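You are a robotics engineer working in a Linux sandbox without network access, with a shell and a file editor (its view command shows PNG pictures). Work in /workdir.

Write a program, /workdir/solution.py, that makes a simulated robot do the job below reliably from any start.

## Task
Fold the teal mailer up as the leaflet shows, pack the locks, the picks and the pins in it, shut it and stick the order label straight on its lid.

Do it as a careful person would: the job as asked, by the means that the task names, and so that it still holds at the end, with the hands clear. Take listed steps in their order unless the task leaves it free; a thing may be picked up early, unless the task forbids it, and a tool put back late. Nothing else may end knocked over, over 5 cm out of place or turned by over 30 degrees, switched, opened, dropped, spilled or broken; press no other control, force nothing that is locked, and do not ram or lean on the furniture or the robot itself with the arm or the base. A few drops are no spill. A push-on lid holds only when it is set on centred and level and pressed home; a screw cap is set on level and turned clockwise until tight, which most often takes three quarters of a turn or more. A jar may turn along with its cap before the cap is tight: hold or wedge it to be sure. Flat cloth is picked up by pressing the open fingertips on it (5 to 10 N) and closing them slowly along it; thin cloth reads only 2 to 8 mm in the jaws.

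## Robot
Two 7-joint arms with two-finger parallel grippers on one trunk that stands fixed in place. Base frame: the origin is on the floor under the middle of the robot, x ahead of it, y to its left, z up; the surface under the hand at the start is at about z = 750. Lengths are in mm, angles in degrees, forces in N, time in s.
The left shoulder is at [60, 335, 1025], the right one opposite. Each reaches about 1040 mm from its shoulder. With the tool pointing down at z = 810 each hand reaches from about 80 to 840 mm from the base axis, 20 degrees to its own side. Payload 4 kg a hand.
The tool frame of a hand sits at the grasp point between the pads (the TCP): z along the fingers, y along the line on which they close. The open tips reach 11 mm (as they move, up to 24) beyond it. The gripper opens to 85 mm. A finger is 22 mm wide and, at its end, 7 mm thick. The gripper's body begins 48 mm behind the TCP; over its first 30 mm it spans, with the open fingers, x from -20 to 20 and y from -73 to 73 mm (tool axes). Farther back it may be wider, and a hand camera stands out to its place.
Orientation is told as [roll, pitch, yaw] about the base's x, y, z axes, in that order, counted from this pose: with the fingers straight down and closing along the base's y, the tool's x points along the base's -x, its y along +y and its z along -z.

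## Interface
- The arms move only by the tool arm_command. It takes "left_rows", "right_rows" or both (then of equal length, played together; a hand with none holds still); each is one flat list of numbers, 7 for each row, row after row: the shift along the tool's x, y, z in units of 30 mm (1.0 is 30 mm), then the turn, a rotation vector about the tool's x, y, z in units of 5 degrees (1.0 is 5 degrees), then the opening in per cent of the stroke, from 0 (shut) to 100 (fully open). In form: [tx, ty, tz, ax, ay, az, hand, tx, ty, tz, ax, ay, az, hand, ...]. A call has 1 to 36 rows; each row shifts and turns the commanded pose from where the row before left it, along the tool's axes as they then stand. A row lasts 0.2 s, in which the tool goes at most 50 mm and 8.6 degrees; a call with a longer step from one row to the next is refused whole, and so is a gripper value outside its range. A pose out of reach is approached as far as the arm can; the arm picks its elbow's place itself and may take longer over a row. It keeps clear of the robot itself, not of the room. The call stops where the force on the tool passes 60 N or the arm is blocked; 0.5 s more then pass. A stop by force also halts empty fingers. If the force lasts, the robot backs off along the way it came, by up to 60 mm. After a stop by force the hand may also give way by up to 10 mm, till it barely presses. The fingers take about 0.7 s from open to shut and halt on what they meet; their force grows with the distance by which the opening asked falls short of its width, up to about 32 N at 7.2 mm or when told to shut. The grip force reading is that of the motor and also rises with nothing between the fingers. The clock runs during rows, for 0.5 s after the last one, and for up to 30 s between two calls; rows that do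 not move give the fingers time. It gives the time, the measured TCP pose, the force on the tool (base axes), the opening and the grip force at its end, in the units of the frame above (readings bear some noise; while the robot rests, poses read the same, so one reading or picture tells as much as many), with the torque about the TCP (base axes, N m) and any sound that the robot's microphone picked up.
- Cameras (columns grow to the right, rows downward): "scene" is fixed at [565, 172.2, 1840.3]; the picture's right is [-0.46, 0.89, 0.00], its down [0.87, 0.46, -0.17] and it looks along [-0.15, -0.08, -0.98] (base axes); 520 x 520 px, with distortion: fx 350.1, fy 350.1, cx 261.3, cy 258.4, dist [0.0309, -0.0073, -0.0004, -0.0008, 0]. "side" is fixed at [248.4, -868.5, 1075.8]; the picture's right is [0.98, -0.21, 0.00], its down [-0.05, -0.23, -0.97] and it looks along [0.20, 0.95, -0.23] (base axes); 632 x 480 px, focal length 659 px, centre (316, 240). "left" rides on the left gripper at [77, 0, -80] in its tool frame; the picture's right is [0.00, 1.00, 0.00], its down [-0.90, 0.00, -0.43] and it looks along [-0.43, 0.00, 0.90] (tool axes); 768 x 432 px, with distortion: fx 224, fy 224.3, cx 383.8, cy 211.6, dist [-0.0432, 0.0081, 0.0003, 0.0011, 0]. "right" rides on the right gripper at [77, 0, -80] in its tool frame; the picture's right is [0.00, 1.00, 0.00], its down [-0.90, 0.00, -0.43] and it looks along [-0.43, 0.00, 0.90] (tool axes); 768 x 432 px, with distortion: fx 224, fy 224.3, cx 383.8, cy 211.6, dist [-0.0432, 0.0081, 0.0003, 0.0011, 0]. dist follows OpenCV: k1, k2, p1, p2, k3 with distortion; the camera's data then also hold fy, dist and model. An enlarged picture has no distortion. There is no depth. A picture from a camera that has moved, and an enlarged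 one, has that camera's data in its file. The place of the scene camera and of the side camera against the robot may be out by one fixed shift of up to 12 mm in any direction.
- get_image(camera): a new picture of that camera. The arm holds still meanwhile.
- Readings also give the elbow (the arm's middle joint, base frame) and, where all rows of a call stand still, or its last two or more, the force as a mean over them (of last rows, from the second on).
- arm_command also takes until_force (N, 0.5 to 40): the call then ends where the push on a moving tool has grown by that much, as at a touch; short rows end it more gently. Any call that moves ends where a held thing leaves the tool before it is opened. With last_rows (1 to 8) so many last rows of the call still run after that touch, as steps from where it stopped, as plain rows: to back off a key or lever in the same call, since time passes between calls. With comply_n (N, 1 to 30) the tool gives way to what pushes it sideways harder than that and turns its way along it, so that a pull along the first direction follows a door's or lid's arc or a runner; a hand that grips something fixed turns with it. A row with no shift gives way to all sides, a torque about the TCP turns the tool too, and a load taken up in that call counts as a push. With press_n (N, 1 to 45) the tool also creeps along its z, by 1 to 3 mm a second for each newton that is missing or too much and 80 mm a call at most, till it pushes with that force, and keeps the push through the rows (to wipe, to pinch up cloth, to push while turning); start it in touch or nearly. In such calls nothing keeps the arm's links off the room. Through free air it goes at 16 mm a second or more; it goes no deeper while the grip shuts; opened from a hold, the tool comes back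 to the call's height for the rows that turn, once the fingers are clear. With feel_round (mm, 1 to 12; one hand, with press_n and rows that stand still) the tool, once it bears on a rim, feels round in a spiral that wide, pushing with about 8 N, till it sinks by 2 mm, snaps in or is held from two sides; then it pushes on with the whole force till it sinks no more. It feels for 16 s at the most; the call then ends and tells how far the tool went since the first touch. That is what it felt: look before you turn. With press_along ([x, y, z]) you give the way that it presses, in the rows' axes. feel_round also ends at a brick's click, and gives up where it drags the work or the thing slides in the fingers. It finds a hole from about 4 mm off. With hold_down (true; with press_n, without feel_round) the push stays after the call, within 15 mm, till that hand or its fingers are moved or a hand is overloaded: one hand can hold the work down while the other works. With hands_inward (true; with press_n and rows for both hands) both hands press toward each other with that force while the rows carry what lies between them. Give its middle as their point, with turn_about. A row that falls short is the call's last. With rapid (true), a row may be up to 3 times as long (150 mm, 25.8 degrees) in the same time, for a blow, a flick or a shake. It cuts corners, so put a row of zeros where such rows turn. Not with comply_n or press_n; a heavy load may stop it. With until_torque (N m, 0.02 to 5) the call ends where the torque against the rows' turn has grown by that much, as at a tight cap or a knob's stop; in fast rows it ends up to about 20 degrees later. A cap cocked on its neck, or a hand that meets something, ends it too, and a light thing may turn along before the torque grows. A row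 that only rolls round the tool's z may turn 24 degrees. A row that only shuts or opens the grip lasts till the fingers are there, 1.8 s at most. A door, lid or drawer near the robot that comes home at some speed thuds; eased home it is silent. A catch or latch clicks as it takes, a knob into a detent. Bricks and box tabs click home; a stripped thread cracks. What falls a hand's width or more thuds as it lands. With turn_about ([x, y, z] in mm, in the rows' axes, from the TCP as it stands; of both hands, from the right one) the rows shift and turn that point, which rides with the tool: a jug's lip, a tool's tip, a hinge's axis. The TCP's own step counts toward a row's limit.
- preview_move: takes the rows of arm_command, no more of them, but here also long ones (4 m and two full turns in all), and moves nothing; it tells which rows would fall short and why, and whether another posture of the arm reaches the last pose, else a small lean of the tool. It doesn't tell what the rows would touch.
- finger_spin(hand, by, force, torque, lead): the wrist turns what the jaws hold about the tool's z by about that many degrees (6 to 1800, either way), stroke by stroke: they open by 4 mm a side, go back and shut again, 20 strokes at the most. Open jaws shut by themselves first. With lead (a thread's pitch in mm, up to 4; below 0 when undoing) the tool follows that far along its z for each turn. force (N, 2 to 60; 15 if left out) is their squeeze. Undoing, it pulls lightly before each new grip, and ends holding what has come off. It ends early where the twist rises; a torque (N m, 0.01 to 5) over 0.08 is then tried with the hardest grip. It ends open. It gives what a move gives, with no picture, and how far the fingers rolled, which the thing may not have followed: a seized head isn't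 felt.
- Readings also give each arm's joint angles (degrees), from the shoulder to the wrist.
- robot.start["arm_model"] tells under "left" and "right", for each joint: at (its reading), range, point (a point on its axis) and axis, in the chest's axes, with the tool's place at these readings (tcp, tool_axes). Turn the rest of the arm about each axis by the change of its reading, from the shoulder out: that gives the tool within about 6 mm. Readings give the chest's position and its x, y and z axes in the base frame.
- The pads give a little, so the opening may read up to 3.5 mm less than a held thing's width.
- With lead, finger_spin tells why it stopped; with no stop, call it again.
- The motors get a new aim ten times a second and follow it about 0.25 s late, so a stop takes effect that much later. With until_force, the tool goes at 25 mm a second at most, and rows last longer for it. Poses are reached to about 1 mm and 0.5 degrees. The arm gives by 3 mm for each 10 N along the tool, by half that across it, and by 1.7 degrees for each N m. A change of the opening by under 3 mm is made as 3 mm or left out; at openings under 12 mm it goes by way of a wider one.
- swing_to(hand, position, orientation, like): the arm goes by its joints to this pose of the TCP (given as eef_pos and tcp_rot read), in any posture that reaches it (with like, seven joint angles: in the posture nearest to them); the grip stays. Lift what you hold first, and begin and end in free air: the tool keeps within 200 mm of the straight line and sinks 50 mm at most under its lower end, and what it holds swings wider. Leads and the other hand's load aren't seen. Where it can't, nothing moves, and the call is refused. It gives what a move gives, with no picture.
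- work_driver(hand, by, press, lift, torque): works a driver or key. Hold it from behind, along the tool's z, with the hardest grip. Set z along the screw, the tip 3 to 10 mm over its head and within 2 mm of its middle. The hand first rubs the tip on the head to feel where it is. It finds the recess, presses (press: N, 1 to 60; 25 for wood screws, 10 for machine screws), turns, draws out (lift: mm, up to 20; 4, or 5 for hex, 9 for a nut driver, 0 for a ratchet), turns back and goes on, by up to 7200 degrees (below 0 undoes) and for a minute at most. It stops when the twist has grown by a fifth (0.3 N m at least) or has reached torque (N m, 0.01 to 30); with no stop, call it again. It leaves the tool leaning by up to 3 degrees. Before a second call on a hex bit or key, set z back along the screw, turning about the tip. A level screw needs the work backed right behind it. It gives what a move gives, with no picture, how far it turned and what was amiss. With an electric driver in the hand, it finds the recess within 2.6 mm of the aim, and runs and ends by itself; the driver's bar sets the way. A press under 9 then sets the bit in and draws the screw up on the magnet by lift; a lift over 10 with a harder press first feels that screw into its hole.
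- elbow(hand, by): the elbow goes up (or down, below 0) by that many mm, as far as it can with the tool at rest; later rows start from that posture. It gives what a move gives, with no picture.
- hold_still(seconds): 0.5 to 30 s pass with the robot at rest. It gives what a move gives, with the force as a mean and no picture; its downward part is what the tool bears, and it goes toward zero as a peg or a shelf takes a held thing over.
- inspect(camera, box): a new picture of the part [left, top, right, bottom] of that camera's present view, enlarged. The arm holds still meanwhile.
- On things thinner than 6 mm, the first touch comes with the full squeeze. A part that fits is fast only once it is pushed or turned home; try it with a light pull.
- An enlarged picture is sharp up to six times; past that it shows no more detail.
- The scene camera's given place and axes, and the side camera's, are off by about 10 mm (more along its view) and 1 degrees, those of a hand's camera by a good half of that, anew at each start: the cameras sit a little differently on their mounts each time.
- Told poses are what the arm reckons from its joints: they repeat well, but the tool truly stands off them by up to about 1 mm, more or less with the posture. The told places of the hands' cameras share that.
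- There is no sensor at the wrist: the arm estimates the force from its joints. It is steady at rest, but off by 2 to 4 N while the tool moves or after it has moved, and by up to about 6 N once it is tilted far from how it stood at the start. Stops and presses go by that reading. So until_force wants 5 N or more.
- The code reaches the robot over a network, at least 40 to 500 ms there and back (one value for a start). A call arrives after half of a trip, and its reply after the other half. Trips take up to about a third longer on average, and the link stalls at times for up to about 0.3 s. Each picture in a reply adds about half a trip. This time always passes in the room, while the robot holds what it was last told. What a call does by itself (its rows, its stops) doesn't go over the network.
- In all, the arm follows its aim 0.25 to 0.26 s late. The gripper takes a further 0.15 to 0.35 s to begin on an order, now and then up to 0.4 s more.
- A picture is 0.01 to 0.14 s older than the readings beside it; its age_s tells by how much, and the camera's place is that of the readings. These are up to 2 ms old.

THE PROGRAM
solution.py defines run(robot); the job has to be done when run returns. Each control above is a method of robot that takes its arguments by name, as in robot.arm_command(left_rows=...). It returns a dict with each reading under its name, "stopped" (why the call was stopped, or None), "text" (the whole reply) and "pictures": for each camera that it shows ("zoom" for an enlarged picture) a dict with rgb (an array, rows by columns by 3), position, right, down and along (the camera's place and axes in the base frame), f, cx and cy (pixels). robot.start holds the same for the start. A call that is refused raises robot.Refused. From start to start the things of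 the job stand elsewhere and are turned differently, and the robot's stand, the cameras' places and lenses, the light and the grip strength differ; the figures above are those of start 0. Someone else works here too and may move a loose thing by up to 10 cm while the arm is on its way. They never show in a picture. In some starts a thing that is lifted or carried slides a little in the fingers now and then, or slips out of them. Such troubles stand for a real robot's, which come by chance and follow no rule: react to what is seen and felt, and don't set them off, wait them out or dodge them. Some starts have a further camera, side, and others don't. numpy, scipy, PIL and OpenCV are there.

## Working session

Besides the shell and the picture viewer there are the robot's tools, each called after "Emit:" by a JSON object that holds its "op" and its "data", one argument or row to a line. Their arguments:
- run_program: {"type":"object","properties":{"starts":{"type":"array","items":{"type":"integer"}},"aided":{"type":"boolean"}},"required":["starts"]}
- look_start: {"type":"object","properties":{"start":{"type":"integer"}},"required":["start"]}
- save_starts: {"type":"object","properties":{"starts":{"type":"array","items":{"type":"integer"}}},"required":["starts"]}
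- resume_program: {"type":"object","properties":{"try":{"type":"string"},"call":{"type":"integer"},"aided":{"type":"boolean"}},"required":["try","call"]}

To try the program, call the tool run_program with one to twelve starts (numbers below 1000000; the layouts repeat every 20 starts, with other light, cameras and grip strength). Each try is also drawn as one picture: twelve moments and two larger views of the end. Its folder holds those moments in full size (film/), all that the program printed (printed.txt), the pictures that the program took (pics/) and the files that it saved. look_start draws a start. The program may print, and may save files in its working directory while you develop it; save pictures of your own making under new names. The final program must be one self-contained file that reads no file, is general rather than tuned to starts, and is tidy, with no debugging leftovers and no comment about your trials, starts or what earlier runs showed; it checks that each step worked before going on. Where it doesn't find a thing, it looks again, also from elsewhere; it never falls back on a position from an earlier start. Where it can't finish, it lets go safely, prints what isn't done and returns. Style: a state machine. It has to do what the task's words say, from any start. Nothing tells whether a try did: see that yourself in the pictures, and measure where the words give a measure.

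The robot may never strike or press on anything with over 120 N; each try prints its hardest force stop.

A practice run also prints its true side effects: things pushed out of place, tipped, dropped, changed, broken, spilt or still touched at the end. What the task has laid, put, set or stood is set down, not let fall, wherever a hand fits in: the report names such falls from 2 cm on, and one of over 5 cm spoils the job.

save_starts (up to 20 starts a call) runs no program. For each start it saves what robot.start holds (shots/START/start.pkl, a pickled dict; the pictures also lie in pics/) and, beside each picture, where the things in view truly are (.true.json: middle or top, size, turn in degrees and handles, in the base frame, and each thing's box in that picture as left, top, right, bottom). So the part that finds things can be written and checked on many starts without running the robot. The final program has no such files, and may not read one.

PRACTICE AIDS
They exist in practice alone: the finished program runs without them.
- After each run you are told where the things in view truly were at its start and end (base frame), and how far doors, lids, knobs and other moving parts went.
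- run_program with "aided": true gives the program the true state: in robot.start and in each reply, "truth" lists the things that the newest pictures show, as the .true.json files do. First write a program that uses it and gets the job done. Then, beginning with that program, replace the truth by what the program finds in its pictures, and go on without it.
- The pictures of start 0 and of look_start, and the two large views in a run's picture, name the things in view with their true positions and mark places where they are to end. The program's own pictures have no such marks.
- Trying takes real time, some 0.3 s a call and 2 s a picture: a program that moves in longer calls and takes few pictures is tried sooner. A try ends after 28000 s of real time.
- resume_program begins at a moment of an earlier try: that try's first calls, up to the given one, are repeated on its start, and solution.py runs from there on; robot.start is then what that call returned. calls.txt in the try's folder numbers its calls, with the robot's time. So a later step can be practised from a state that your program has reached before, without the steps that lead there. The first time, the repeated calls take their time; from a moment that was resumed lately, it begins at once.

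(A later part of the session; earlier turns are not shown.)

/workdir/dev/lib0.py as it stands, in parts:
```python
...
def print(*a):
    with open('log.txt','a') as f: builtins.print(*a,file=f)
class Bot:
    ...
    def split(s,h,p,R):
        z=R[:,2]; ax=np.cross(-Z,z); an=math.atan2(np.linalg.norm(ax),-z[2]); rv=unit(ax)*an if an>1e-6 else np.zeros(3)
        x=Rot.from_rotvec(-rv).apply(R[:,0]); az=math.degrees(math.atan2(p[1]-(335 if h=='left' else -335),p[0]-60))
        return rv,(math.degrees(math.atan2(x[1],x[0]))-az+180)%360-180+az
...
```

```bash
cd /workdir && cat src/e_fold.py
```

```text
class Folder(Finder):
    """Folding the blank up into an open box."""

    def lift_edge(self, side, axes, touch, inward, force, holder):
        """Jams the fingertips against a flap's cut edge and rises with it, while the other hand holds the blank.

        touch(angle) is the fingertips' place when the flap stands at that angle. Let go,
        the flap stays up a little; the fingers end on the bench, ready to get under it."""
        force *= 1 + 0.15 * self.attempt
        braced = {-side: [pushing(holder, holder.push - force * inward)]}
        offset = W * self.sound(side, Aim(touch(0) - 6 * inward, axes))
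        for _ in range(4):
            self.move({side: [Aim(touch(0) + offset, axes, 0, force * inward - 3 * W)], **braced}, 4)
            miss = (self.tip(side) - touch(0) - offset) @ inward
            offset += miss * inward
            if abs(miss) < 0.6 or offset @ inward > 7:
                break
        if offset @ inward < 7:  # otherwise the flap is up already
            self.move({side: [Aim(touch(angle) + offset, axes, 0,
                                  force * inward + W * ramp(angle, (0, -3), (3, force / 4), (20, 0), (45, -3)))
                              for angle in range(0, 46, 3)], **braced}, 4)
        outside = touch(0) - 10 * inward
        self.move({side: [Aim(outside + W * max(self.tip(side)[2], 3), axes), Aim(outside + 3 * W, axes)], -side: [holder]}, 12)

    def fold_front(self):
        """Raises the front wall and bends it well over, so that it springs back to upright."""
        flat, upright = leaning(-40, 0, -U), leaning(0, 1, -V)
        holder, finger, low = aims_with(flat), aims_with(upright), resting(flat)

        def touch(angle):
            return vec(22, -WALL_V - 11 - 55 * cos(angle) - HALF * sin(angle), 53 * sin(angle))

        def behind(angle):
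            if angle <= 90:
                return finger(*under(touch(angle)))
            force = ramp(angle, (134, 4), (144, 14))
            return finger(22, -WALL_V - 11 - HALF * sin(angle) - 42 * cos(angle), HALF - HALF * cos(angle) + 42 * sin(angle),
                          0, force * sin(angle), force * cos(angle))

        self.fly({LEFT: holder(30, -5, 25), RIGHT: finger(22, -124, 20)})
        self.move({LEFT: [holder(30, -5, low, 0, 0, -38)]}, 8)
        self.lift_edge(RIGHT, upright, touch, V, 21, holder(30, -5, low, 0, 0, -38))
        self.move({LEFT: [holder(30, -5, 20), holder(0, 32, 20)]}, 20)
        self.move({LEFT: [holder(0, 32, low), holder(0, 32, low, 0, -3, -30)]}, 10)
        self.move({RIGHT: [behind(angle) for angle in (*range(15, 136, 8), 138, 141, 144, 147, 150, 152)]}, 10)
        self.arms.wait(5 + 3 * self.attempt)
        self.move({RIGHT: [behind(angle) for angle in range(142, 64, -15)] + [finger(22, -110, 90)]}, 20)
        self.move({LEFT: [holder(0, 32, 20), holder(-100, 32, 150)]})
        self.observe({"front": 88, "left front ear": -28, "right front ear": -28})
        self.check("front", 78, 110)

    def hold_floor(self):
        """Presses the floor to the bench with the right hand."""
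        if RIGHT not in self.holds:
            axes = leaning(10, 0, U)
            aim = Aim(vec(-15, -1, resting(axes)), axes)
            self.fly({RIGHT: shifted(aim, 15 * W)})
            self.keep(RIGHT, "floor", pushing(aim, -30 * W), [shifted(aim, 20 * W), shifted(aim, vec(60, -10, 130))])
            self.move({RIGHT: [self.held(RIGHT)]}, 8)

    def crease_lid(self):
        """Lifts the lid by its left wing and pushes it upright, which leaves it standing open enough to be gripped."""
        outward = unit([-0.33, 0.944, 0])
        upright = leaning(*-outward[:2], outward)

        def touch(angle):
            return vec(-97, 107 + 87.3 * cos(angle) + HALF * sin(angle), 85 * sin(angle)) + 11 * outward

        def behind(angle):
            return Aim(under(touch(angle)), leaning(-ramp(angle, (25, 0), (70, 20)), 0, outward))

        self.hold_floor()
        self.fly({LEFT: Aim(touch(0) + 7 * outward + 15 * W, upright)})
        self.lift_edge(LEFT, upright, touch, -outward, 13, self.held(RIGHT))
        self.move({LEFT: [behind(angle) for angle in range(0, 105, 8)]}, 12)
        self.move({LEFT: [behind(80), behind(60), shifted(behind(50), vec(-20, 20, 80))]}, 25)
        self.observe({"lid": 45})
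        self.check("lid", 25, 80)

    @staticmethod
    def on_lid(wall, lean, up=58.0, gap=0.0, push=(0, 0, 0)):
        """The left hand's grip on the lid's edge, for a back wall at that angle and a lid leaning back by `lean`."""
        tilt = turn(U, -lean)
        hinge = vec(0, WALL_V + WALL_HEIGHT * cos(wall), HALF + WALL_HEIGHT * sin(wall))
        return Aim(hinge + tilt @ (-68, 0, up), tilt @ leaning(-45, 0, U), gap, vec(*push))

    def grip_lid(self, wall):
        """Gathers the lid upright in the closing jaws, presses it on its hinge and returns how far up it they are."""
        seen = self.on_lid(self.angle("back"), 90 - self.angle("back") - self.angle("lid")).tip + (-10, -3, 3)
        last = self.on_lid(wall, 0)

        def closing(share, gap):
            return self.on_lid(wall, wall / 2 * (1 - share), gap=gap)._replace(tip=seen + share * (last.tip - seen))

        self.fly({LEFT: drawn_back(shifted(closing(0, STROKE), -35 * U), 60)})
        self.move({LEFT: [closing(0, STROKE)]})
        self.move({LEFT: [closing(0.5, 55), closing(0.9, 23), closing(1, 14), last, last, last]}, 18)
        self.move({LEFT: [pushing(last, -20 * W)]}, 4)
        self.check_grip(LEFT, "lid")
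        return 58 + self.tip(LEFT)[2] - last.tip[2]

    def keep_lid(self, lean, up):
        """Holds the back wall upright by the lid, which leans back out of the other hand's way."""
        slack = partial(self.on_lid, 72, 52, up)
        self.keep(LEFT, "lid", self.on_lid(88, lean, up, push=(0, -1, -16)),
                  [self.on_lid(88, lean, up), slack(), slack(34), slack(60), shifted(slack(60), -80 * U)], back=70, lid=-30)
        self.box.state.update(back=88, lid=2 - lean)
        self.move({LEFT: [self.held(LEFT)]}, 12)

    def hold_lid(self):
        if not self.holding(LEFT, "lid"):
            self.hold_front(RIGHT)
            self.keep_lid(40, self.grip_lid(88))
        self.let_go(RIGHT)

    def fold_back(self):
        """Grips the lid and uses it as a handle to raise the back wall and bend it well over."""
        def raising(wall):
            return self.on_lid(wall, ramp(wall, (first, 0), (first + 30, 0), (max(90, first + 40), 25), (135, 28)), up, push=(
                0, ramp(wall, (0, 0), (70, -3), (90, -4), (135, 2)), ramp(wall, (45, 1), (70, -8), (90, -18), (135, -15))))

        self.hold_floor()
        first = 0 if self.angle("back") < 25 else 88
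        up = self.grip_lid(first)
        self.move({LEFT: [raising(wall) for wall in range(first + 2, 93, 9)]}, 10)
        self.let_go(RIGHT)
        self.move({LEFT: [raising(wall) for wall in (100, 110, 117, 123, 129, 133)]}, 10)
        self.arms.wait(3 + 2 * self.attempt)
        self.move({LEFT: [self.on_lid(wall, lean, up, push=(0, 0, -16)) for wall, lean in ((120, 34), (105, 42))]}, 10)
        self.keep_lid(52, up)
        self.observe({"back": 88})
        self.check("back", 78, 118)

    def pinch(self, side, part, aim, way_in, down):
        """Comes down over a wall with open jaws, shuts them on it and keeps it pressed to the bench."""
        spread = aim._replace(gap=38)
        self.fly({side: shifted(spread, way_in)})
        self.move({side: [spread]}, 25)
        self.keep(side, part, pushing(aim, -down * W), [aim, regapped(aim, 38), shifted(spread, way_in)])
        self.move({side: [aim._replace(gap=21), aim, aim, aim, self.held(side)]}, 7)
        self.check_grip(side, part, high=13)

    def hold_front(self, side):
        """Holds the front wall in that hand, and frees the other. The wall leans out, so that its ears clear the floor."""
        if not self.holding(side, "front wall"):
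            if self.holding(LEFT, "lid"):
                self.let_go(LEFT)
                self.observe({"back": 70, "lid": -30})
            self.pinch(side, "front wall", Aim(vec(45 * side, -WALL_V - 2, 20), leaning(6 * side, -6, side * U)),
                       vec(12 * side, -4, 90), 4)
            self.box.state["front"] = 85
        self.let_go(-side)

    def fold_ear(self, side, wall):
        """Sweeps one ear of the front or back wall inward, far past square, while the other hand holds the box."""
        if (side, wall) == (RIGHT, "back"):
            self.hold_lid()
        else:
            self.hold_front(-side)
        end, lean, first, camera = (1, 40, 0, V / 5 - side * U) if wall == "back" else (-1, 20, -25, side * U)
        ear, axes = f"{HAND[side]} {wall} ear", leaning(lean * side, 0, camera)
        up = vec(0, end * cos(self.angle(wall)), sin(self.angle(wall)))
        inward, outward = end * np.cross(U, up), side * U
        root = vec(85 * side, WALL_V * end, HALF) + up * (5 + 11 * sin(lean))

        def behind(angle):
            away = outward * sin(angle) - inward * cos(angle)
            tip = root + 33 * (outward * cos(angle) + inward * sin(angle)) + away * (HALF + half_breadth(axes, away))
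            return Aim(vec(*tip[:2], max(tip[2], 6 + 11 * sin(lean))), axes)

        start = shifted(behind(first), vec(4 * side, 16 * end, 0))
        clear = shifted(start, vec(4 * side, 14 * min(end, 0), 0))
        self.fly({side: drawn_back(clear, 110)})
        self.move({side: [clear, start]})
        self.move({side: [behind(angle) for angle in np.linspace(first, 158, 14)]}, 14)
        if self.arms.lag(side) > 12:
            raise Setback(f"the {ear} is jammed")
        self.arms.wait(3 + 2 * self.attempt)
        self.move({side: [behind(angle) for angle in (137, 116, 95, 75)] + [drawn_back(behind(75), 60)]}, 20)
        self.observe({ear: 86}, ahead=-40 * end)
        self.check(ear, 55)

    def raise_side(self, side):
        """Lifts a side flap's end, then grips it and pulls the outer wall upright; it springs back part way."""
        outer, top, inner = (f"{HAND[side]} {part}" for part in ("outer", "top", "inner"))
        if side == LEFT:
            self.hold_front(RIGHT)
        else:
            self.hold_lid()
            self.observe()
        upright = leaning(-side, 0, -side * U)
        finger = aims_with(upright)

        def touch(angle):
            return vec(side * (158 + 57 * cos(angle) + HALF * sin(angle)), -25, 55 * sin(angle))

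        def grip(u, w, gap=0):
            return Aim(vec(side * u, -12, w), leaning(0, 0, V), gap)

        def raising(wall, gap=0):
            return grip(88 + WALL_HEIGHT * cos(wall) + ramp(wall, (0, 4.6), (90, 0)), 26.5 + WALL_HEIGHT * sin(wall), gap)

        if self.angle(outer) < 25:
            self.fly({side: finger(221 * side, -25, 15)})
            self.lift_edge(side, upright, touch, -side * U, 8, pushing(self.held(-side), -14 * W))
            self.move({side: [finger(*under(touch(angle))) for angle in range(0, 97, 12)]}, 14)
            self.move({side: [finger(205 * side, -25, 42), finger(205 * side, -25, 80)]})
            self.fly({side: grip(175, 80, 64)}, 80)
            self.move({side: [grip(175, 26, 64)]})
            self.move({side: [grip(160, 26, 38), grip(149, 26, 13), *[grip(148, 26)] * 3]}, 8)
            self.check_grip(side, "side flap")
            self.move({side: [raising(wall) for wall in range(10, 91, 10)]}, 11)
            self.move({side: [raising(70), raising(60, 42), raising(55, 60), grip(125, 115, 60)]}, 25)
            self.observe({outer: 42, top: 15, inner: 10})
        self.check(outer, 25, 80)

    @staticmethod
    def slanting(side, lean):
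        """Axes that lean out to the side, and a little away from the robot so that the wrist stays bent."""
        return leaning(side * lean, max(lean, 0) / 3, V)

    def iron_side(self, side):
        """Bends a side flap over close to the wall's top and presses on that, so that both creases there give."""
        def finger(u, w, lean, inward=0, down=0):
            return Aim(vec(side * u, -12, w), self.slanting(side, lean), 0, vec(-side * inward, 0, -down))

        self.fly({side: finger(190, 55, 25)}, 125)
        if self.angle(HAND[side] + " inner") < 45:
            raising, bending = ((150, 48), (115, 62), (97, 68)), ((90, 69, 22, 3, 3), (86, 66, 22, 4, 7))
        else:  # the flap is bent over already, and has to be caught lower down
            raising, bending = ((150, 32), (115, 46), (97, 56)), ((94, 63, 25), (88, 63, 22, 3, 5))
        self.move({side: [finger(u, w, 25) for u, w in raising]}, 14)
        self.move({side: [finger(*key) for key in (*bending, (86, 62, 20, 5, 15), (85.5, 60, 14, 4, 23), (85, 59, 2, 2, 29),
                                                   (84.5, 58, -8, 0, 30))]}, 3)
        self.arms.wait(2)
        self.move({side: [finger(82, 62, -8), finger(95, 75, 0), finger(150, 120, 15)]}, 15)

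    def lock_side(self, side):
        """Squeezes the doubled wall, strokes its tab down into the floor's slot and presses it home from above."""
        def astride(w, gap, force=0):
            return Aim(vec(side * WALL_U, -12, w), leaning(0, 0, V), gap, -force * W)

        self.move({side: [astride(15, 15), regapped(astride(15, 15), 7.5)]})
        self.move({side: [astride(9, 7.5, 20)]}, 3)
        low = astride(self.tip(side)[2], 7.5)
        self.move({side: [low, regapped(low, 38)]})
        self.move({side: [astride(80, 38), regapped(astride(80, 38), 0), astride(66, 0)]})
        self.move({side: [astride(58, 0, 30)]}, 4)
        self.move({side: [astride(90, 0)]})

    def roll_side(self, side):
        """Rolls a side flap over the ears and locks it. The jaws stay near the fold, so that both its creases bend."""
        outer, top, inner = (f"{HAND[side]} {part}" for part in ("outer", "top", "inner"))
        if side == RIGHT:
            self.hold_lid()
        else:
            self.pinch(RIGHT, "right wall", Aim(vec(WALL_U, -12, 28), leaning(0, 0, V)), 60 * W, 8)
            self.observe()

        def jaws(lean, gap, u, w):
            """Open jaws whose outer pad ends at u, w."""
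            return Aim(vec(side * (u - gap / 2 * cos(lean)), -12, w + gap / 2 * sin(lean)), self.slanting(side, lean), gap)

        self.iron_side(side)
        self.fly({side: jaws(30, 45, 215, 100)}, 120)
        self.move({side: [jaws(30, 45, 205, 50)]})
        self.move({side: [jaws(*key) for key in ((30, 45, 150, 48), (30, 45, 120, 47), (30, 45, 92, 46), (20, 42, 91, 40),
                                                 (10, 40, 91, 34), (0, 38, 91, 28), (0, 32, 91, 14), (0, 23, 92, 14), (0, 15, 91, 15))]}, 9)
        self.lock_side(side)
        self.let_go(-side)
        self.box.state.update({"back": 89, "front": 89, top: 90, inner: 90})
        self.observe({outer: 90, "lid": -30})
        if self.angle(outer) < 80:
            self.box.state.update({top: 45, inner: 55})
            raise Setback(f"the {HAND[side]} wall did not lock")
        walls = {"front": 90, "back": 90, outer: 90, top: 90, inner: 90, f"{HAND[side]} front ear": 90, f"{HAND[side]} back ear": 90}
        self.box.state.update(walls)
        self.locked.update(walls)

    def make_room(self):
        """Slides the box away from the leaflet's stand, and from the robot if it is too near for the lid."""
        self.observe()
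        wanted = self.place.moved(vec(-50, np.clip(EASY_X - 30 - self.place.origin[0], -55, 55), 0))
        shift = self.box.frame.to_local(wanted.origin)
        if np.linalg.norm(shift) > 15:
            grip = Aim(vec(WALL_U, -12, 28), leaning(0, 0, V))
            self.pinch(RIGHT, "right wall", grip, 60 * W, 0)
            self.move({RIGHT: [grip, shifted(grip, shift)]}, 10)
            self.box.frame = self.box.frame.moved(shift)
            del self.holds[RIGHT]
            self.move({RIGHT: [regapped(grip, 38), shifted(regapped(grip, 38), 60 * W)]})
```

```bash
cd /workdir && cat src/g_shut.py src/h_label.py src/z_run.py; cat dev/mk2.py; ls dev
```

```text
class Closer(Packer):
    """Creasing the lid's flaps and shutting the lid with all three inside the box."""

    HINGE = vec(0, 52.5, 56.8)
    PUSH_AT = 65.0  # how far from its hinge a finger pushes the lid shut

    def by_lid(self, u, ahead, up, axes, gap=0.0):
        """An aim so far in front of the upright lid and so far above its hinge."""
        return Aim(self.HINGE + (u, -ahead, up), axes, gap)

    def take_lid(self):
        """Holds the lid upright in the left hand."""
        if LEFT not in self.holds:
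            self.observe({"lid": self.angle("lid")})
            lean = 1 - self.angle("lid")
            grip, halfway, upright = (shifted(self.on_lid(89, lean * share, 48), 9 * U) for share in (1, 0.5, 0))
            self.fly({LEFT: drawn_back(regapped(grip, STROKE), 90)})
            self.move({LEFT: [regapped(grip, STROKE), grip, halfway, upright]})
            self.check_grip(LEFT, "lid")
            self.keep(LEFT, "lid", upright, [regapped(upright, 50), drawn_back(regapped(upright, 50), 75)], lid=-20)
            self.box.state["lid"] = 1

    def crease_tuck(self):
        """Bends the tuck far forward, close by the hand that holds the lid so as not to twist it."""
        axes = leaning(25, 0, V)

        def behind(angle):
            return self.by_lid(-15, 32 * sin(angle) - HALF * cos(angle) + ramp(angle, (70, -11), (110, 11)),
                               100 + 32 * cos(angle) + HALF * sin(angle) + ramp(angle, (0, 0), (70, 3)), axes)

        self.take_lid()
        self.fly({RIGHT: self.by_lid(-15, -30, 132, axes)}, 230)
        self.move({RIGHT: [behind(angle) for angle in np.linspace(0, 145, 12)]}, 12)
        self.arms.wait(2 + 2 * self.attempt)
        self.move({RIGHT: [behind(130), behind(110), behind(90), self.by_lid(10, 30, 170, axes),
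                           self.by_lid(130, 30, 170, axes)]}, 25)
        self.observe({"tuck": 75}, ahead=60, lean=55)
        self.check("tuck", 55, 110)

    def by_wing(self, side, ahead, out, gap=0.0):
        """Jaws that come from the side, their front pad so far ahead of the lid and so far out from the wing's crease."""
        return self.by_lid(side * (83.5 + out), ahead - gap / 2, 46 + 0.3 * max(out, 0), leaning(55 * side, 0, -side * U), gap)

    def double_wing(self, side):
        """Pushes a wing forward, slides narrowing jaws over it and the lid, and stays shut on the two."""
        at = partial(self.by_wing, side)
        self.move({side: [at(*key) for key in ((-9, 28), (8, 28), (22, 20), (32, 8), (32, -4), (28, -14))]}, 12)
        self.move({side: [at(28, -4), at(28, 36), *[at(30, 36, 54)] * 3]}, 20)
        self.move({side: [at(*key) for key in ((30, 12, 50), (29, 0, 44), (26, -14, 36), (19, -24, 26), (14, -30, 16.5),
                                               (14, -30, 16.5))]}, 10)
        way_out = [at(*key) for key in ((14, -30, 18), (14, -30, 18), (18, -26, 24), (22, -15, 32), (24, 0, 38), (24, 20, 40),
                                        (24, 70, 40), (0, 130, 40))]
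        self.keep(side, "wing", self.by_lid(53 * side, HALF, 46, way_out[0].axes), way_out, **{HAND[side] + " wing": 100})
        self.move({side: [self.held(side)] * 4})
        self.check_grip(side, "lid with its wing", 4.2, 14)
        self.box.state[HAND[side] + " wing"] = 170

    def crease_wings(self):
        """Each hand in turn holds the lid while the other creases a wing; the right hand keeps hold of it."""
        self.take_lid()
        self.fly({RIGHT: self.by_wing(RIGHT, -30, 90)})
        self.move({RIGHT: [self.by_wing(RIGHT, -25, 28)]})
        self.double_wing(RIGHT)
        self.let_go(LEFT)
        self.move({LEFT: [*[self.by_wing(LEFT, -45, 70)] * 3, self.by_wing(LEFT, -45, 28)]})
        self.double_wing(LEFT)
        self.let_go(LEFT)
        self.box.state["lid"] = 1
        self.observe()

    def hold_wall(self):
        """Presses on top of the left wall, outside the lid's way."""
        aim = Aim(vec(-91.8, -10, 56.9), leaning(-22, 0, -U))
        self.fly({LEFT: shifted(aim, 10 * W)})
        self.keep(LEFT, "left wall", pushing(aim, -30 * W), [shifted(aim, 10 * W), shifted(aim, vec(-70, 0, 80))])
        self.move({LEFT: [self.held(LEFT)]}, 7)

    def fork(self, opening, lean, gap):
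        """Open jaws whose rear pad ends on the lid, which stands open by that angle; `lean` is toward the robot."""
        ahead, up = self.lid_point(opening) + gap / 2 * vec(cos(lean), -sin(lean))
        return self.by_lid(10, ahead, up, leaning(0, -lean, U), gap)

    def lid_point(self, opening):
        return self.PUSH_AT * vec(cos(opening), sin(opening)) + HALF * vec(-sin(opening), cos(opening))

    def tucking(self, opening, tuck, lever=24):
        """The fork whose front pad, so far from the tuck's crease, also holds the tuck bent to that angle."""
        slope = opening - tuck
        span = (100 * vec(cos(opening), sin(opening)) + lever * vec(cos(slope), sin(slope))
                + HALF * vec(-sin(slope), cos(slope)) - self.lid_point(opening))
        return self.fork(opening, -bearing(span), np.linalg.norm(span))

    def shut_lid(self):
        """One finger pushes the lid down while the other steers the tuck in behind the front wall."""
        self.hold_wall()
        self.let_go(RIGHT)
        if self.angle("lid") < 20:
            first, astride = 115, self.by_lid(10, 40 - STROKE / 2, self.PUSH_AT, leaning(0, 0, U), STROKE)
        else:
            first = max(90 - self.angle("lid"), 35)
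            astride = self.fork(first + 5, 0, STROKE)
        self.fly({RIGHT: astride}, 210)
        self.move({RIGHT: [self.fork(opening, 0, STROKE) for opening in np.linspace(first, 35, 9)]}, 12)
        self.move({RIGHT: [self.fork(35, 0, 70), *(self.tucking(*key) for key in (
            (35, 80), (35, 97), (35, 114), (35, 114), (28, 114), (19, 112), (14, 107, 18), (9, 102, 12)))]}, 5)
        self.move({RIGHT: [self.fork(*key) for key in ((8, 11, 42), (7, 9, 47), (6, 7, 52), (4, 5, 57), (2, 5, 57))]}, 4)
        self.move({RIGHT: [pushing(self.fork(0, 5, 57), -12 * W)]}, 2)
        self.arms.wait(1 + 3 * self.attempt)
        self.move({RIGHT: [shifted(self.fork(0, 5, 57), 9 * W)]}, 2)
        self.move({RIGHT: [shifted(self.fork(0, 5, 57), 80 * W)]}, 20)
        self.let_go(LEFT)
        self.observe({"lid": 91, "tuck": 90, "left wing": 90, "right wing": 90})
        self.check("lid", 76)


class Labeller(Closer):
    """Taking the label from its feeder and sticking it on the lid."""

    LID_TOP = 57.0
    LABEL_ON_LID = vec(19.5, 1, LID_TOP)

    def fetch_label(self):
        """Slides the right hand's jaws over the label's free edge from the side, shuts them and peels it off."""
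        self.label.colour = "bright"
        self.locate_label(15 + 60 * self.attempt)
        frame, axes = self.label.frame, leaning(85, 0, V)
        spread, shut = aims_with(axes, 21), aims_with(axes)
        self.arms.fly(frame, {RIGHT: spread(75, -25, 1)}, 150)
        self.arms.move(frame, {RIGHT: [spread(27, -25, 0.5), *[shut(27, -25, 0.5)] * 4]}, 10)
        self.loads[RIGHT] = frame.aim_to_base(shut(27, -25, 0.5))
        self.arms.move(frame, {RIGHT: [shut(27, -25, 10), shut(27, -22, 30), shut(27, -22, 70)]}, 4)

    def see_label(self, expected, pitch, radius):
        """Fits the label over the teal lid from above; returns whether it is there."""
        self.fly({LEFT: Aim(vec(-20, 0, 140), leaning(-35, 0, U), STROKE)}, 140)
        view = self.sight.view("left")
        self.label.colour, self.label.frame, self.label.state["pitch"] = "not teal", expected, pitch
        self.sight.search(self.label, [view], radius, np.arange(-30, 31, 3), 2)
        self.sight.fit(self.label, [view], {"x": 3, "y": 3, "z": 3, "yaw": 4}, (8, 4, 3))
        return view.evidence("teal")[self.label.cover(view)].mean() < -0.4

    def lay_label(self):
        """Holds the label over the lid, corrects its place by sight, and lowers it under a finger of the left hand."""
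        self.observe()
        axes, finger = leaning(70, 0, V), aims_with(leaning(0, 0, -U))
        shut, spread = aims_with(axes), aims_with(axes, 17)
        # The hand is steered in a frame that is moved until the label hangs straight over its place.
        wanted, frame = self.box.frame.moved(self.LABEL_ON_LID + (-2, 0, 27)), self.box.frame
        self.arms.fly(frame, {RIGHT: shut(42, -24, 100)}, 140)
        for _ in range(3):
            if not self.see_label(wanted, -25, 24):
                del self.loads[RIGHT]
                raise Setback("the label is not in the fingers", "fetch the label")
            twist, shift = wrap(wanted.yaw - self.label.frame.yaw), (wanted.origin - self.label.frame.origin) * (1, 1, 0)
            pivot = self.label.frame.origin
            frame = Frame(*(pivot + turn(W, twist) @ (frame.origin - pivot) + shift), frame.yaw + twist)
            self.arms.move(frame, {RIGHT: [shut(42, -24, 100)]}, 8)
            if abs(twist) < 2 and np.linalg.norm(shift) < 3:
                break
        self.arms.move(frame, {RIGHT: [shut(42, -24, 81)]}, 3)
        self.fly({LEFT: finger(-5, -10, 85)}, 130)
        self.arms.move(frame, {RIGHT: [*[spread(42, -24, 81)] * 3, spread(44, -24, 74)]}, 3)
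        del self.loads[RIGHT]
        self.move({LEFT: [finger(-5, -10, 66), finger(-5, -10, self.LID_TOP, 0, 0, -12)]}, 4)
        self.arms.move(frame, {RIGHT: [spread(80, -24, 74)]}, 3)
        self.arms.move(frame, {RIGHT: [spread(130, -24, 90), spread(170, -24, 140)]}, 10)
        self.move({LEFT: [finger(-5, -10, 80)]})
        if not self.see_label(self.box.frame.moved(self.LABEL_ON_LID), 0, 20):
            self.arms.move(frame, {RIGHT: [shut(170, -24, 140)]})
            self.loads[RIGHT] = self.arms.now(RIGHT)
            raise Setback("the label did not stay on the lid")

    def press_label(self):
        """Presses the label down all over, from the end that already sticks, and checks how it and the lid sit."""
        finger = aims_with(leaning(0, 0, -U))
        spots = [self.LABEL_ON_LID + (u, v, 0) for u in (-33, -11, 11, 33) for v in (0, 24, -24)]
        self.fly({LEFT: finger(*spots[0] + 12 * W)}, 80)
        self.move({LEFT: [aim for spot in spots for aim in (
            finger(*spot + 10 * W), *[finger(*spot - W, 0, 0, -10)] * 2, finger(*spot + 10 * W))]}, 13)
        self.observe({"lid": 91})
        self.check("lid", 76)
        found = self.see_label(self.box.frame.moved(self.LABEL_ON_LID), 0, 30)
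        self.look()
        if not found or abs(wrap(self.label.frame.yaw - self.box.frame.yaw)) > 8:
            raise Setback("the label is not seen straight on the lid")


class Job(Labeller):
    """The state machine: each state does one step and checks it; a setback repeats it or an earlier one."""

    ATTEMPTS = 4

    def __init__(self, robot):
        super().__init__(robot)
        self.states = {
            "find the blank": self.find_blank,
            "find the label": self.find_label,
            "square the blank up": self.square_up,
            "fold the front wall": self.fold_front,
            "crease the lid": self.crease_lid,
            "fold the back wall": self.fold_back,
            **{f"fold the {HAND[side]} {wall} ear": partial(self.fold_ear, side, wall)
               for side in (RIGHT, LEFT) for wall in ("back", "front")},
            "raise the left side": partial(self.raise_side, LEFT),
            "raise the right side": partial(self.raise_side, RIGHT),
            "roll the right side": partial(self.roll_side, RIGHT),
            "roll the left side": partial(self.roll_side, LEFT),
            **{f"pack the {name}": partial(self.pack, name) for name in GOODS},
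            "make room": self.make_room,
            "crease the tuck": self.crease_tuck,
            "crease the wings": self.crease_wings,
            "shut the lid": self.shut_lid,
            "fetch the label": self.fetch_label,
            "lay the label": self.lay_label,
            "press the label down": self.press_label,
        }
        self.state = next(iter(self.states))

    def free_hands(self, for_good=False):
        """Takes both hands off the mailer without dragging it along; only the label stays in the hand for another go."""
        self.arms.wait(1)
        if not self.carries():
            self.loads.pop(LEFT, None)
        for side in sorted(HAND, key=lambda side: side in self.holds):
            try:
                if side in self.holds:
                    self.let_go(side)
                elif side not in self.loads:
                    now = self.arms.now(side)
                    grips = now.gap > self.arms.poses[side].gap + 1
                    loose = regapped(now, min(now.gap + 25, STROKE)) if grips else now
                    self.arms.move(BASE, {side: [loose, drawn_back(loose, 70 * (now.tip[2] < BENCH_Z + 140))]}, 20)
                elif side == LEFT or for_good:
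                    self.put_down(side, self.loads[side])
            except (Setback, self.robot.Refused) as trouble:
                print(f"While freeing the {HAND[side]} hand: {trouble}")

    def recover(self):
        self.free_hands()
        if self.place is not None:
            self.observe({flap: self.angle(flap) for flap in ("front", "back", "lid", "left outer", "right outer")
                          if flap not in self.locked})

    def run(self):
        order, setbacks, troubled = [*self.states, None], Counter(), False
        while self.state and setbacks[self.state] < self.ATTEMPTS:
            self.attempt = setbacks[self.state]
            try:
                if troubled:
                    self.recover()
                self.states[self.state]()
                self.state, troubled = order[order.index(self.state) + 1], False
            except (Setback, self.robot.Refused) as trouble:
                print(f"Setback in '{self.state}': {trouble}")
                redo = getattr(trouble, "redo", None) or self.state
                setbacks.update({self.state, redo})
                self.state, troubled = redo, True
        if self.state:
            self.free_hands(for_good=True)
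            print("Not done:", ", ".join(order[order.index(self.state):-1]))
        else:
            print("The mailer is folded, packed, shut and labelled.")


def run(robot):
    Job(robot).run()
"""mk2.py final | mk2.py [strict] [stop=state] [from=run_dir:call[:stop[:at]] ...] [extra=file]"""
import sys,glob
src=''.join(open(f).read() for f in sorted(glob.glob('/workdir/src/[a-z]_*.py')))
if 'final' not in sys.argv:
    o=dict(a.split('=',1) for a in sys.argv[1:] if '=' in a); snaps=[]
    for a in sys.argv[1:]:
        if a.startswith('from='):
            r,n,*rest=a[5:].split(':'); rest+=[None,None]
            snaps.append((open(f'/workdir/runs/{r}/snap{int(n):03d}.pkl','rb').read(),rest[0] or o.get('stop'),rest[1] or o.get('at')))
    src+=f"\n_STOP={o.get('stop')!r}\n_STRICT={'strict' in sys.argv}\n_SNAPS={snaps!r}\n"+open('/workdir/dev/hook.py').read()
    if 'extra' in o: src+='\n'+open(o['extra']).read()
open('/workdir/solution.py','w').write(src)
compile(src,'solution.py','exec')
e1.py
e2.py
e3.py
e4.py
e5.py
e6.py
e7.py
ed.py
fitk.py
hook.py
jl.py
layouts.pkl
lib0.py
log.sh
m1.py
mk.py
mk2.py
mock.py
off.py
part.sh
sheet.py
show.py
st.py
st_old.py
vis.py
x_apart.py
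x_drop.py
x_flip.py
x_iron.py
x_lid.py
x_steps.py
```

```bash
cd /workdir && python3 -m pyflakes solution.py 2>&1 | head; python3 - <<'E'
import re,ast
s=open('solution.py').read()
t=ast.parse(s)
names=set()
for n in ast.walk(t):
    if isinstance(n,(ast.FunctionDef,ast.ClassDef)): names.add(n.name)
    if isinstance(n,ast.Assign):
        for x in n.targets:
            for y in ast.walk(x):
                if isinstance(y,ast.Name): names.add(y.id)
                if isinstance(y,ast.Attribute): names.add(y.attr)
    if isinstance(n,ast.arg): names.add(n.arg)
for n in sorted(names):
    if len(re.findall(r'\b'+n+r'\b',s))<2: print('once:',n)
# unused locals / args per function
for f in ast.walk(t):
    if isinstance(f,ast.FunctionDef):
        loads={y.id for y in ast.walk(f) if isinstance(y,ast.Name) and isinstance(y.ctx,ast.Load)}
        stores={y.id for y in ast.walk(f) if isinstance(y,ast.Name) and isinstance(y.ctx,ast.Store)}|{a.arg for a in f.args.args}
        u=stores-loads-{'_','self'}
        if u: print(f.name,u)
import collections
L=[len(l) for l in s.split('\n')]
print(max(L), sum(l>120 for l in L), sum(l>125 for l in L), sum(l>130 for l in L))
for i,l in enumerate(s.split('\n')):
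    if len(l)>120: print(i+1,len(l),l.strip()[:90])
E
cat dev/ed.py; cat dev/hook.py; ls runs | tail -5
```

```text
python3.13: No module named pyflakes
140 32 10 3
299 125 self.play({side: [self.pose(side, frame.aim_to_base(aim)) for aim in route] for side, rout
391 122 panels[f"side{sign}"] = Panel(mirrored([(a, sign * b), (a, sign * (b + height))]), "top", 
439 131 return np.concatenate([offset + self.rims[key][0] @ axes.T for key, (axes, offset) in self
603 126 targets, good = view.edges(thing.colour, view.project(thing.place(thing.state, keys, point
619 123 spread = np.concatenate([[doubts[name] for name in names], [0.4], np.tile([6, 6, 6, 0.7, 0
674 128 thing.frame = Frame(*(pivot + turn(W, turns[index]) @ (frame.origin - pivot) + shifts[plac
809 127 for u, v, w, lean, camera in ((150, 0, 240 + 30 * self.attempt, 0, V), (130, -30, 140, 0, 
810 121 self.arms.fly(middle, {side: Aim(vec(u * side, v, w), leaning(lean * side, 0, camera * (si
824 124 self.place = Frame(*self.label.frame.origin[:2], BENCH_Z, self.label.frame.yaw).moved(LABE
832 122 if self.sight.fit(self.label, views, {"x": 5, "y": 5, "z": 0.5, "yaw": 4}) < 0.33:  # half
850 122 frames = [start.moved(BLANK_MIDDLE + shift * t, twist * t).moved(-BLANK_MIDDLE) for t in n
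891 128 self.move({side: [Aim(outside + W * max(self.tip(side)[2], 3), axes), Aim(outside + 3 * W,
905 125 return finger(22, -WALL_V - 11 - HALF * sin(angle) - 42 * cos(angle), HALF - HALF * cos(an
974 124 [self.on_lid(88, lean, up), slack(), slack(34), slack(60), shifted(slack(60), -80 * U)], b
987 126 return self.on_lid(wall, ramp(wall, (first, 0), (first + 30, 0), (max(90, first + 40), 25)
988 123 0, ramp(wall, (0, 0), (70, -3), (90, -4), (135, 2)), ramp(wall, (45, 1), (70, -8), (90, -1
1012 123 """Holds the front wall in that hand, and frees the other. The wall leans out, so that its
1069 122 return grip(88 + WALL_HEIGHT * cos(wall) + ramp(wall, (0, 4.6), (90, 0)), 26.5 + WALL_HEIG
1101 124 self.move({side: [finger(*key) for key in (*bending, (86, 62, 20, 5, 15), (85.5, 60, 14, 4
1130 123 return Aim(vec(side * (u - gap / 2 * cos(lean)), -12, w + gap / 2 * sin(lean)), self.slant
1135 122 self.move({side: [jaws(*key) for key in ((30, 45, 150, 48), (30, 45, 120, 47), (30, 45, 92
1136 140 (10, 40, 91, 34), (0, 38, 91, 28), (0, 32, 91, 14), (0, 23, 92, 14), (0, 15, 91, 15))]}, 9
1144 133 walls = {"front": 90, "back": 90, outer: 90, top: 90, inner: 90, f"{HAND[side]} front ear"
1179 121 """Fits one of the goods where it might stand near each of the places; takes the best fit 
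1272 123 self.fly({LEFT: Aim(vec(-170, 0, height + 34), leaning(0, 0, -V), down.gap)}, height + 34 
1342 122 """Jaws that come from the side, their front pad so far ahead of the lid and so far out fr
1343 127 return self.by_lid(side * (83.5 + out), ahead - gap / 2, 46 + 0.3 * max(out, 0), leaning(5
1352 126 way_out = [at(*key) for key in ((14, -30, 18), (14, -30, 18), (18, -26, 24), (22, -15, 32)
1354 122 self.keep(side, "wing", self.by_lid(53 * side, HALF, 46, way_out[0].axes), way_out, **{HAN
1407 121 self.move({RIGHT: [self.fork(*key) for key in ((8, 11, 42), (7, 9, 47), (6, 7, 52), (4, 5,
1455 121 twist, shift = wrap(wanted.yaw - self.label.frame.yaw), (wanted.origin - self.label.frame.
1521 121 """Takes both hands off the mailer without dragging it along; only the label stays in the 
def sub(f,a,b):
    f='/workdir/'+f; s=open(f).read(); assert s.count(a)==1,(f,a[:60],s.count(a)); open(f,'w').write(s.replace(a,b))
def between(f,a,b,new):
    f='/workdir/'+f; s=open(f).read(); assert s.count(a)==1,(f,a[:60],s.count(a)); i=s.index(a); j=s.index(b,i) if b else len(s); open(f,'w').write(s[:i]+new+s[j:])

# ======== dev hook
import builtins as _b, sys as _sys, pickle as _pk, time as _tm
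np.set_printoptions(precision=1,suppress=True,linewidth=200)
def LOG(*a):
    with open('log.txt','a') as f: _b.print(*a,file=f)
def _key(n): return n.replace('teal mailer ','').replace(' wall','').replace('lid wing','wing')
def _short(n): return n.replace('right ','R').replace('left ','L').replace(' ','_')
class Spy:
    def __init__(s,r,n=0): s.r=r; s.start=r.start; s.Refused=r.Refused; s.n=n; s.seen={}; s.job=None; s.truth={}; s.fresh={}; s.note(r.start,'start')
    def note(s,out,name):
        t={_key(x['name']):x for x in out.get('truth') or []}; s.truth.update(t); s.fresh.update({k:s.n for k in t})
        j=s.job
        if out.get('pictures'):
            pk={k:{**v,'rgb':cv2.imencode('.png',np.asarray(v['rgb'],np.uint8))[1]} for k,v in out['pictures'].items() if k!='side'}
            _pk.dump(dict(pics=pk,truth=dict(s.truth),state=dict(j.box.state) if j else None,mounts={k:v.copy() for k,v in j.sight.mounts.items()} if j else None,where=s.where()),open(f'view{s.n:03d}.pkl','wb'))
        txt=[]
        for k,x in t.items():
            if k=='teal mailer' and j:
                c=j.box.frame.to_local(x['centre']); st=f"box({c[0]:.0f},{c[1]:.0f},{c[2]:.0f};{wrap(x['yaw']-j.box.frame.yaw):.0f})".replace('-0','0')+(f" tilt{x['tilt']}" if x['tilt'] else '')
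                key=(tuple(x['centre']),x['yaw'],x['tilt'])
                o=s.seen.get(k)
                if o is None or np.abs(np.subtract(o[0],key[0])).max()>1.5 or abs(o[1]-key[1])>1.5: txt.append(st); s.seen[k]=key
            elif 'now' in x and x['name'].startswith('teal'):
                if abs(s.seen.get(k,0)-x['now'])>=2.5: txt.append(f"{_short(k)}={x['now']:.0f}"); s.seen[k]=x['now']
            elif k in('locks','pins','picks','order label') and j:
                o=s.seen.get(k); key=(x['centre'],x['yaw'],x['tilt'])
                if o is not None and (np.abs(np.subtract(o[0],key[0])).max()>2.5 or abs(o[1]-key[1])>2.5):
                    c=j.box.frame.to_local(x['centre']); txt.append(f"{k}({c[0]:.0f},{c[1]:.0f},{c[2]:.0f};{wrap(x['yaw']-j.box.frame.yaw):.0f},t{x['tilt']:.0f})"); s.seen[k]=key
                if o is None: s.seen[k]=key
        return ' '.join(sorted(txt))
    def where(s):
        f=_sys._getframe(); out=[]
        while f:
            if isinstance(f.f_locals.get('self'),Job) and f.f_code.co_name not in('run','<lambda>','<listcomp>','move','fly','look','step','observe2'): out.append((f.f_code.co_name,f.f_lineno))
            f=f.f_back
        return out[0][0] if out else ''
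    def __getattr__(s,name):
        def call(**kw):
            out=getattr(s.r,name)(**kw); s.n+=1; j=s.job; txt=f'#{s.n} {s.where()}'
            if name=='arm_command':
                old=j.arms.reply; j.arms.reply=out
                for sd,h in HAND.items():
                    if h+'_rows' in kw:
                        t=j.tip(sd); F=j.box.frame.axes.T@out[h+'_wrist_force']; g=kw[h+'_rows'][-1]*.85
                        txt+=f" {h[0]}[{t[0]:.0f} {t[1]:.0f} {t[2]:.0f}]"+(f" F({F[0]:.0f} {F[1]:.0f} {F[2]:.0f})" if np.abs(F).max()>4.5 else '')+(f" op{out[h+'_opening']:.1f}"+(f"/{out[h+'_finger_force']:.0f}N" if g>1 else '') if out[h+'_opening']>g+.6 and g<75 else '')
                        q=out[h+'_joint angles']
                        if max(abs(q[k]) for k in (0,2,4,6))>165 or q[3]>141 or q[3]<12 or not 4<q[5]<112: txt+=f' q{np.round(q).astype(int).tolist()}'
                j.arms.reply=old
            if name in('arm_command','elbow'):
                old=j.arms.reply; j.arms.reply=out
                for sd,h in HAND.items():
                    p=j.arms.measured(sd); wr=p.tcp-WRIST_TO_TCP*p.axes[:,2]; o=unit(wr-SHOULDER[sd]); e=vec(*out[h+'_elbow'])-SHOULDER[sd]; up=unit(W-o*o[2])
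                    sw=math.degrees(math.atan2(e@np.cross(up,o),e@up))
                    if abs(sw-s.seen.get(h,0))>(15 if name!='elbow' else 2): txt+=f' sw{h[0]}={sw:.0f}'; s.seen[h]=sw
                j.arms.reply=old
            if name!='arm_command': txt+=' '+{'get_image':'look','hold_still':'wait'}.get(name,name)
            extra=['!'+l[:190] for l in out['text'].split('\n') if not l.startswith(('stops so far','left_','right_','chest','time_s','left joints','right joints'))] if name!='get_image' else []
            tr=s.note(out,name)
            if name in('arm_command','elbow','swing_to'):
                with open('joints.txt','a') as f: _b.print(s.n,s.where(),name[:3],*[np.round(out[h+'_joint angles']).astype(int).tolist() for h in HAND.values()],file=f)
            if name in('arm_command','elbow') or extra or tr: LOG(txt,'|',tr,*extra)
            return out
        return call
def _seen(job,spy,tag):
    b=job.box; x=spy.truth.get('teal mailer'); txt=f'  SEEN {tag}'
    if x:
        c=b.frame.to_local(x['centre']); txt+=f" err({c[0]:.1f},{c[1]:.1f};{wrap(x['yaw']-b.frame.yaw):.1f})"
    for k in list(b.panels)[1:]:
        t=spy.truth.get(k,{}).get('now')
        if t is not None and abs(t-b.state[k])>4: txt+=f" {_short(k)}={b.state[k]:.0f}/{t:.0f}"+('' if spy.n-spy.fresh[k]<3 else '?')
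    LOG(txt)
_fit=Sight.fit; _T0=_tm.time()
def run(robot):
    global _STOP
    snap=None
    if _SNAPS and robot.start['time_s']>1:
        snap,_STOP,_AT=min(((_pk.loads(a),b,c) for a,b,c in _SNAPS),key=lambda s:abs(s[0].get('time',robot.start['time_s'])-robot.start['time_s'])+sum(np.linalg.norm(s[0]['poses'][k][0]-robot.start[h+'_eef_pos']) for k,h in HAND.items()))
    spy=Spy(robot,snap['n'] if snap else 0); job=Job(spy); spy.job=job
    def fit(self,thing,*a,**k):
        t0=_tm.process_time(); r=_fit(self,thing,*a,**k); tag=f'{thing.name} {r:.2f} {_tm.process_time()-t0:.1f}s'
        if thing is job.box: _seen(job,spy,tag)
        else:
            x=spy.truth.get({'label':'order label'}.get(thing.name,thing.name)); c=thing.frame.to_local(x['centre'])+(0,0,8*(thing.name!='label')) if x else thing.frame.origin
            LOG('  SEEN',tag,c,f"{wrap((x['yaw'] if x else 0)-thing.frame.yaw,180):.1f}")
        return r
    Sight.fit=fit
    
    if snap:
        job.state=snap['state']; spy.start={**robot.start,'arm_model':snap['model']}; spy.seen=snap['seen']
        job.arms.poses={k:Pose(*v) for k,v in snap['poses'].items()}
        for k,v in snap['mounts'].items(): job.sight.mounts[k][:]=v
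        for t in _things(job): t.state.update(snap['things'].get(t.name,{}))
        job.holds={k:Hold(h[3] if len(h)>3 else 'lid' if k<0 else 'front wall',Aim(*h[0]),[Aim(*w) for w in h[1]],h[2]) for k,h in snap['holds'].items()}; job.loads.update({k:Aim(*a) for k,a in snap.get('loads',{}).items()})
        job.place=Frame(*snap['place']) if snap['place'] else None
        job.__dict__.update(snap['plain'])
        if _AT: job.state=_AT
        for k in HAND:
            m=job.arms.measured(k)
            if k not in job.holds and np.linalg.norm(m.tcp-job.arms.poses[k].tcp)>4: job.arms.poses[k]=m; LOG('pose reset',k)
    states=job.states
    def wrapped(name,f):
        def step():
            LOG(f"== {name} #{spy.n} t={job.arms.reply['time_s']:.0f} try {job.attempt} real={_tm.time()-_T0:.0f}")
            _pk.dump(dict(n=spy.n,time=job.arms.reply['time_s'],state=name,model=spy.start['arm_model'],seen=spy.seen,poses={k:tuple(v) for k,v in job.arms.poses.items()},mounts=job.sight.mounts,things={t.name:t.state for t in _things(job)},
                holds={k:(tuple(h.aim),[tuple(w) for w in h.way_out],h.springs,h.part) for k,h in job.holds.items()},loads={k:tuple(a) for k,a in job.loads.items()},place=(*job.place.origin,job.place.yaw) if job.place else None,
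                plain={k:v for k,v in job.__dict__.items() if isinstance(v,(int,float,str,list,set,tuple)) and k!='attempt'}),open(f'snap{spy.n:03d}.pkl','wb'))
            if name==_STOP: raise SystemExit
            try: return f()
            except (Setback,robot.Refused) as e:
                LOG('SETBACK',e)
                if _STRICT: raise SystemExit
                raise
        return step
    job.states={k:wrapped(k,f) for k,f in states.items()}
    try: job.run()
    except SystemExit: pass
    LOG('time',job.arms.reply['time_s'],f'real={_tm.time()-_T0:.0f}')
def _things(job): return [job.box,job.label,*getattr(job,'goods',{}).values()]
087_start16
087_start17
087_start18
087_start5
087_start7
```

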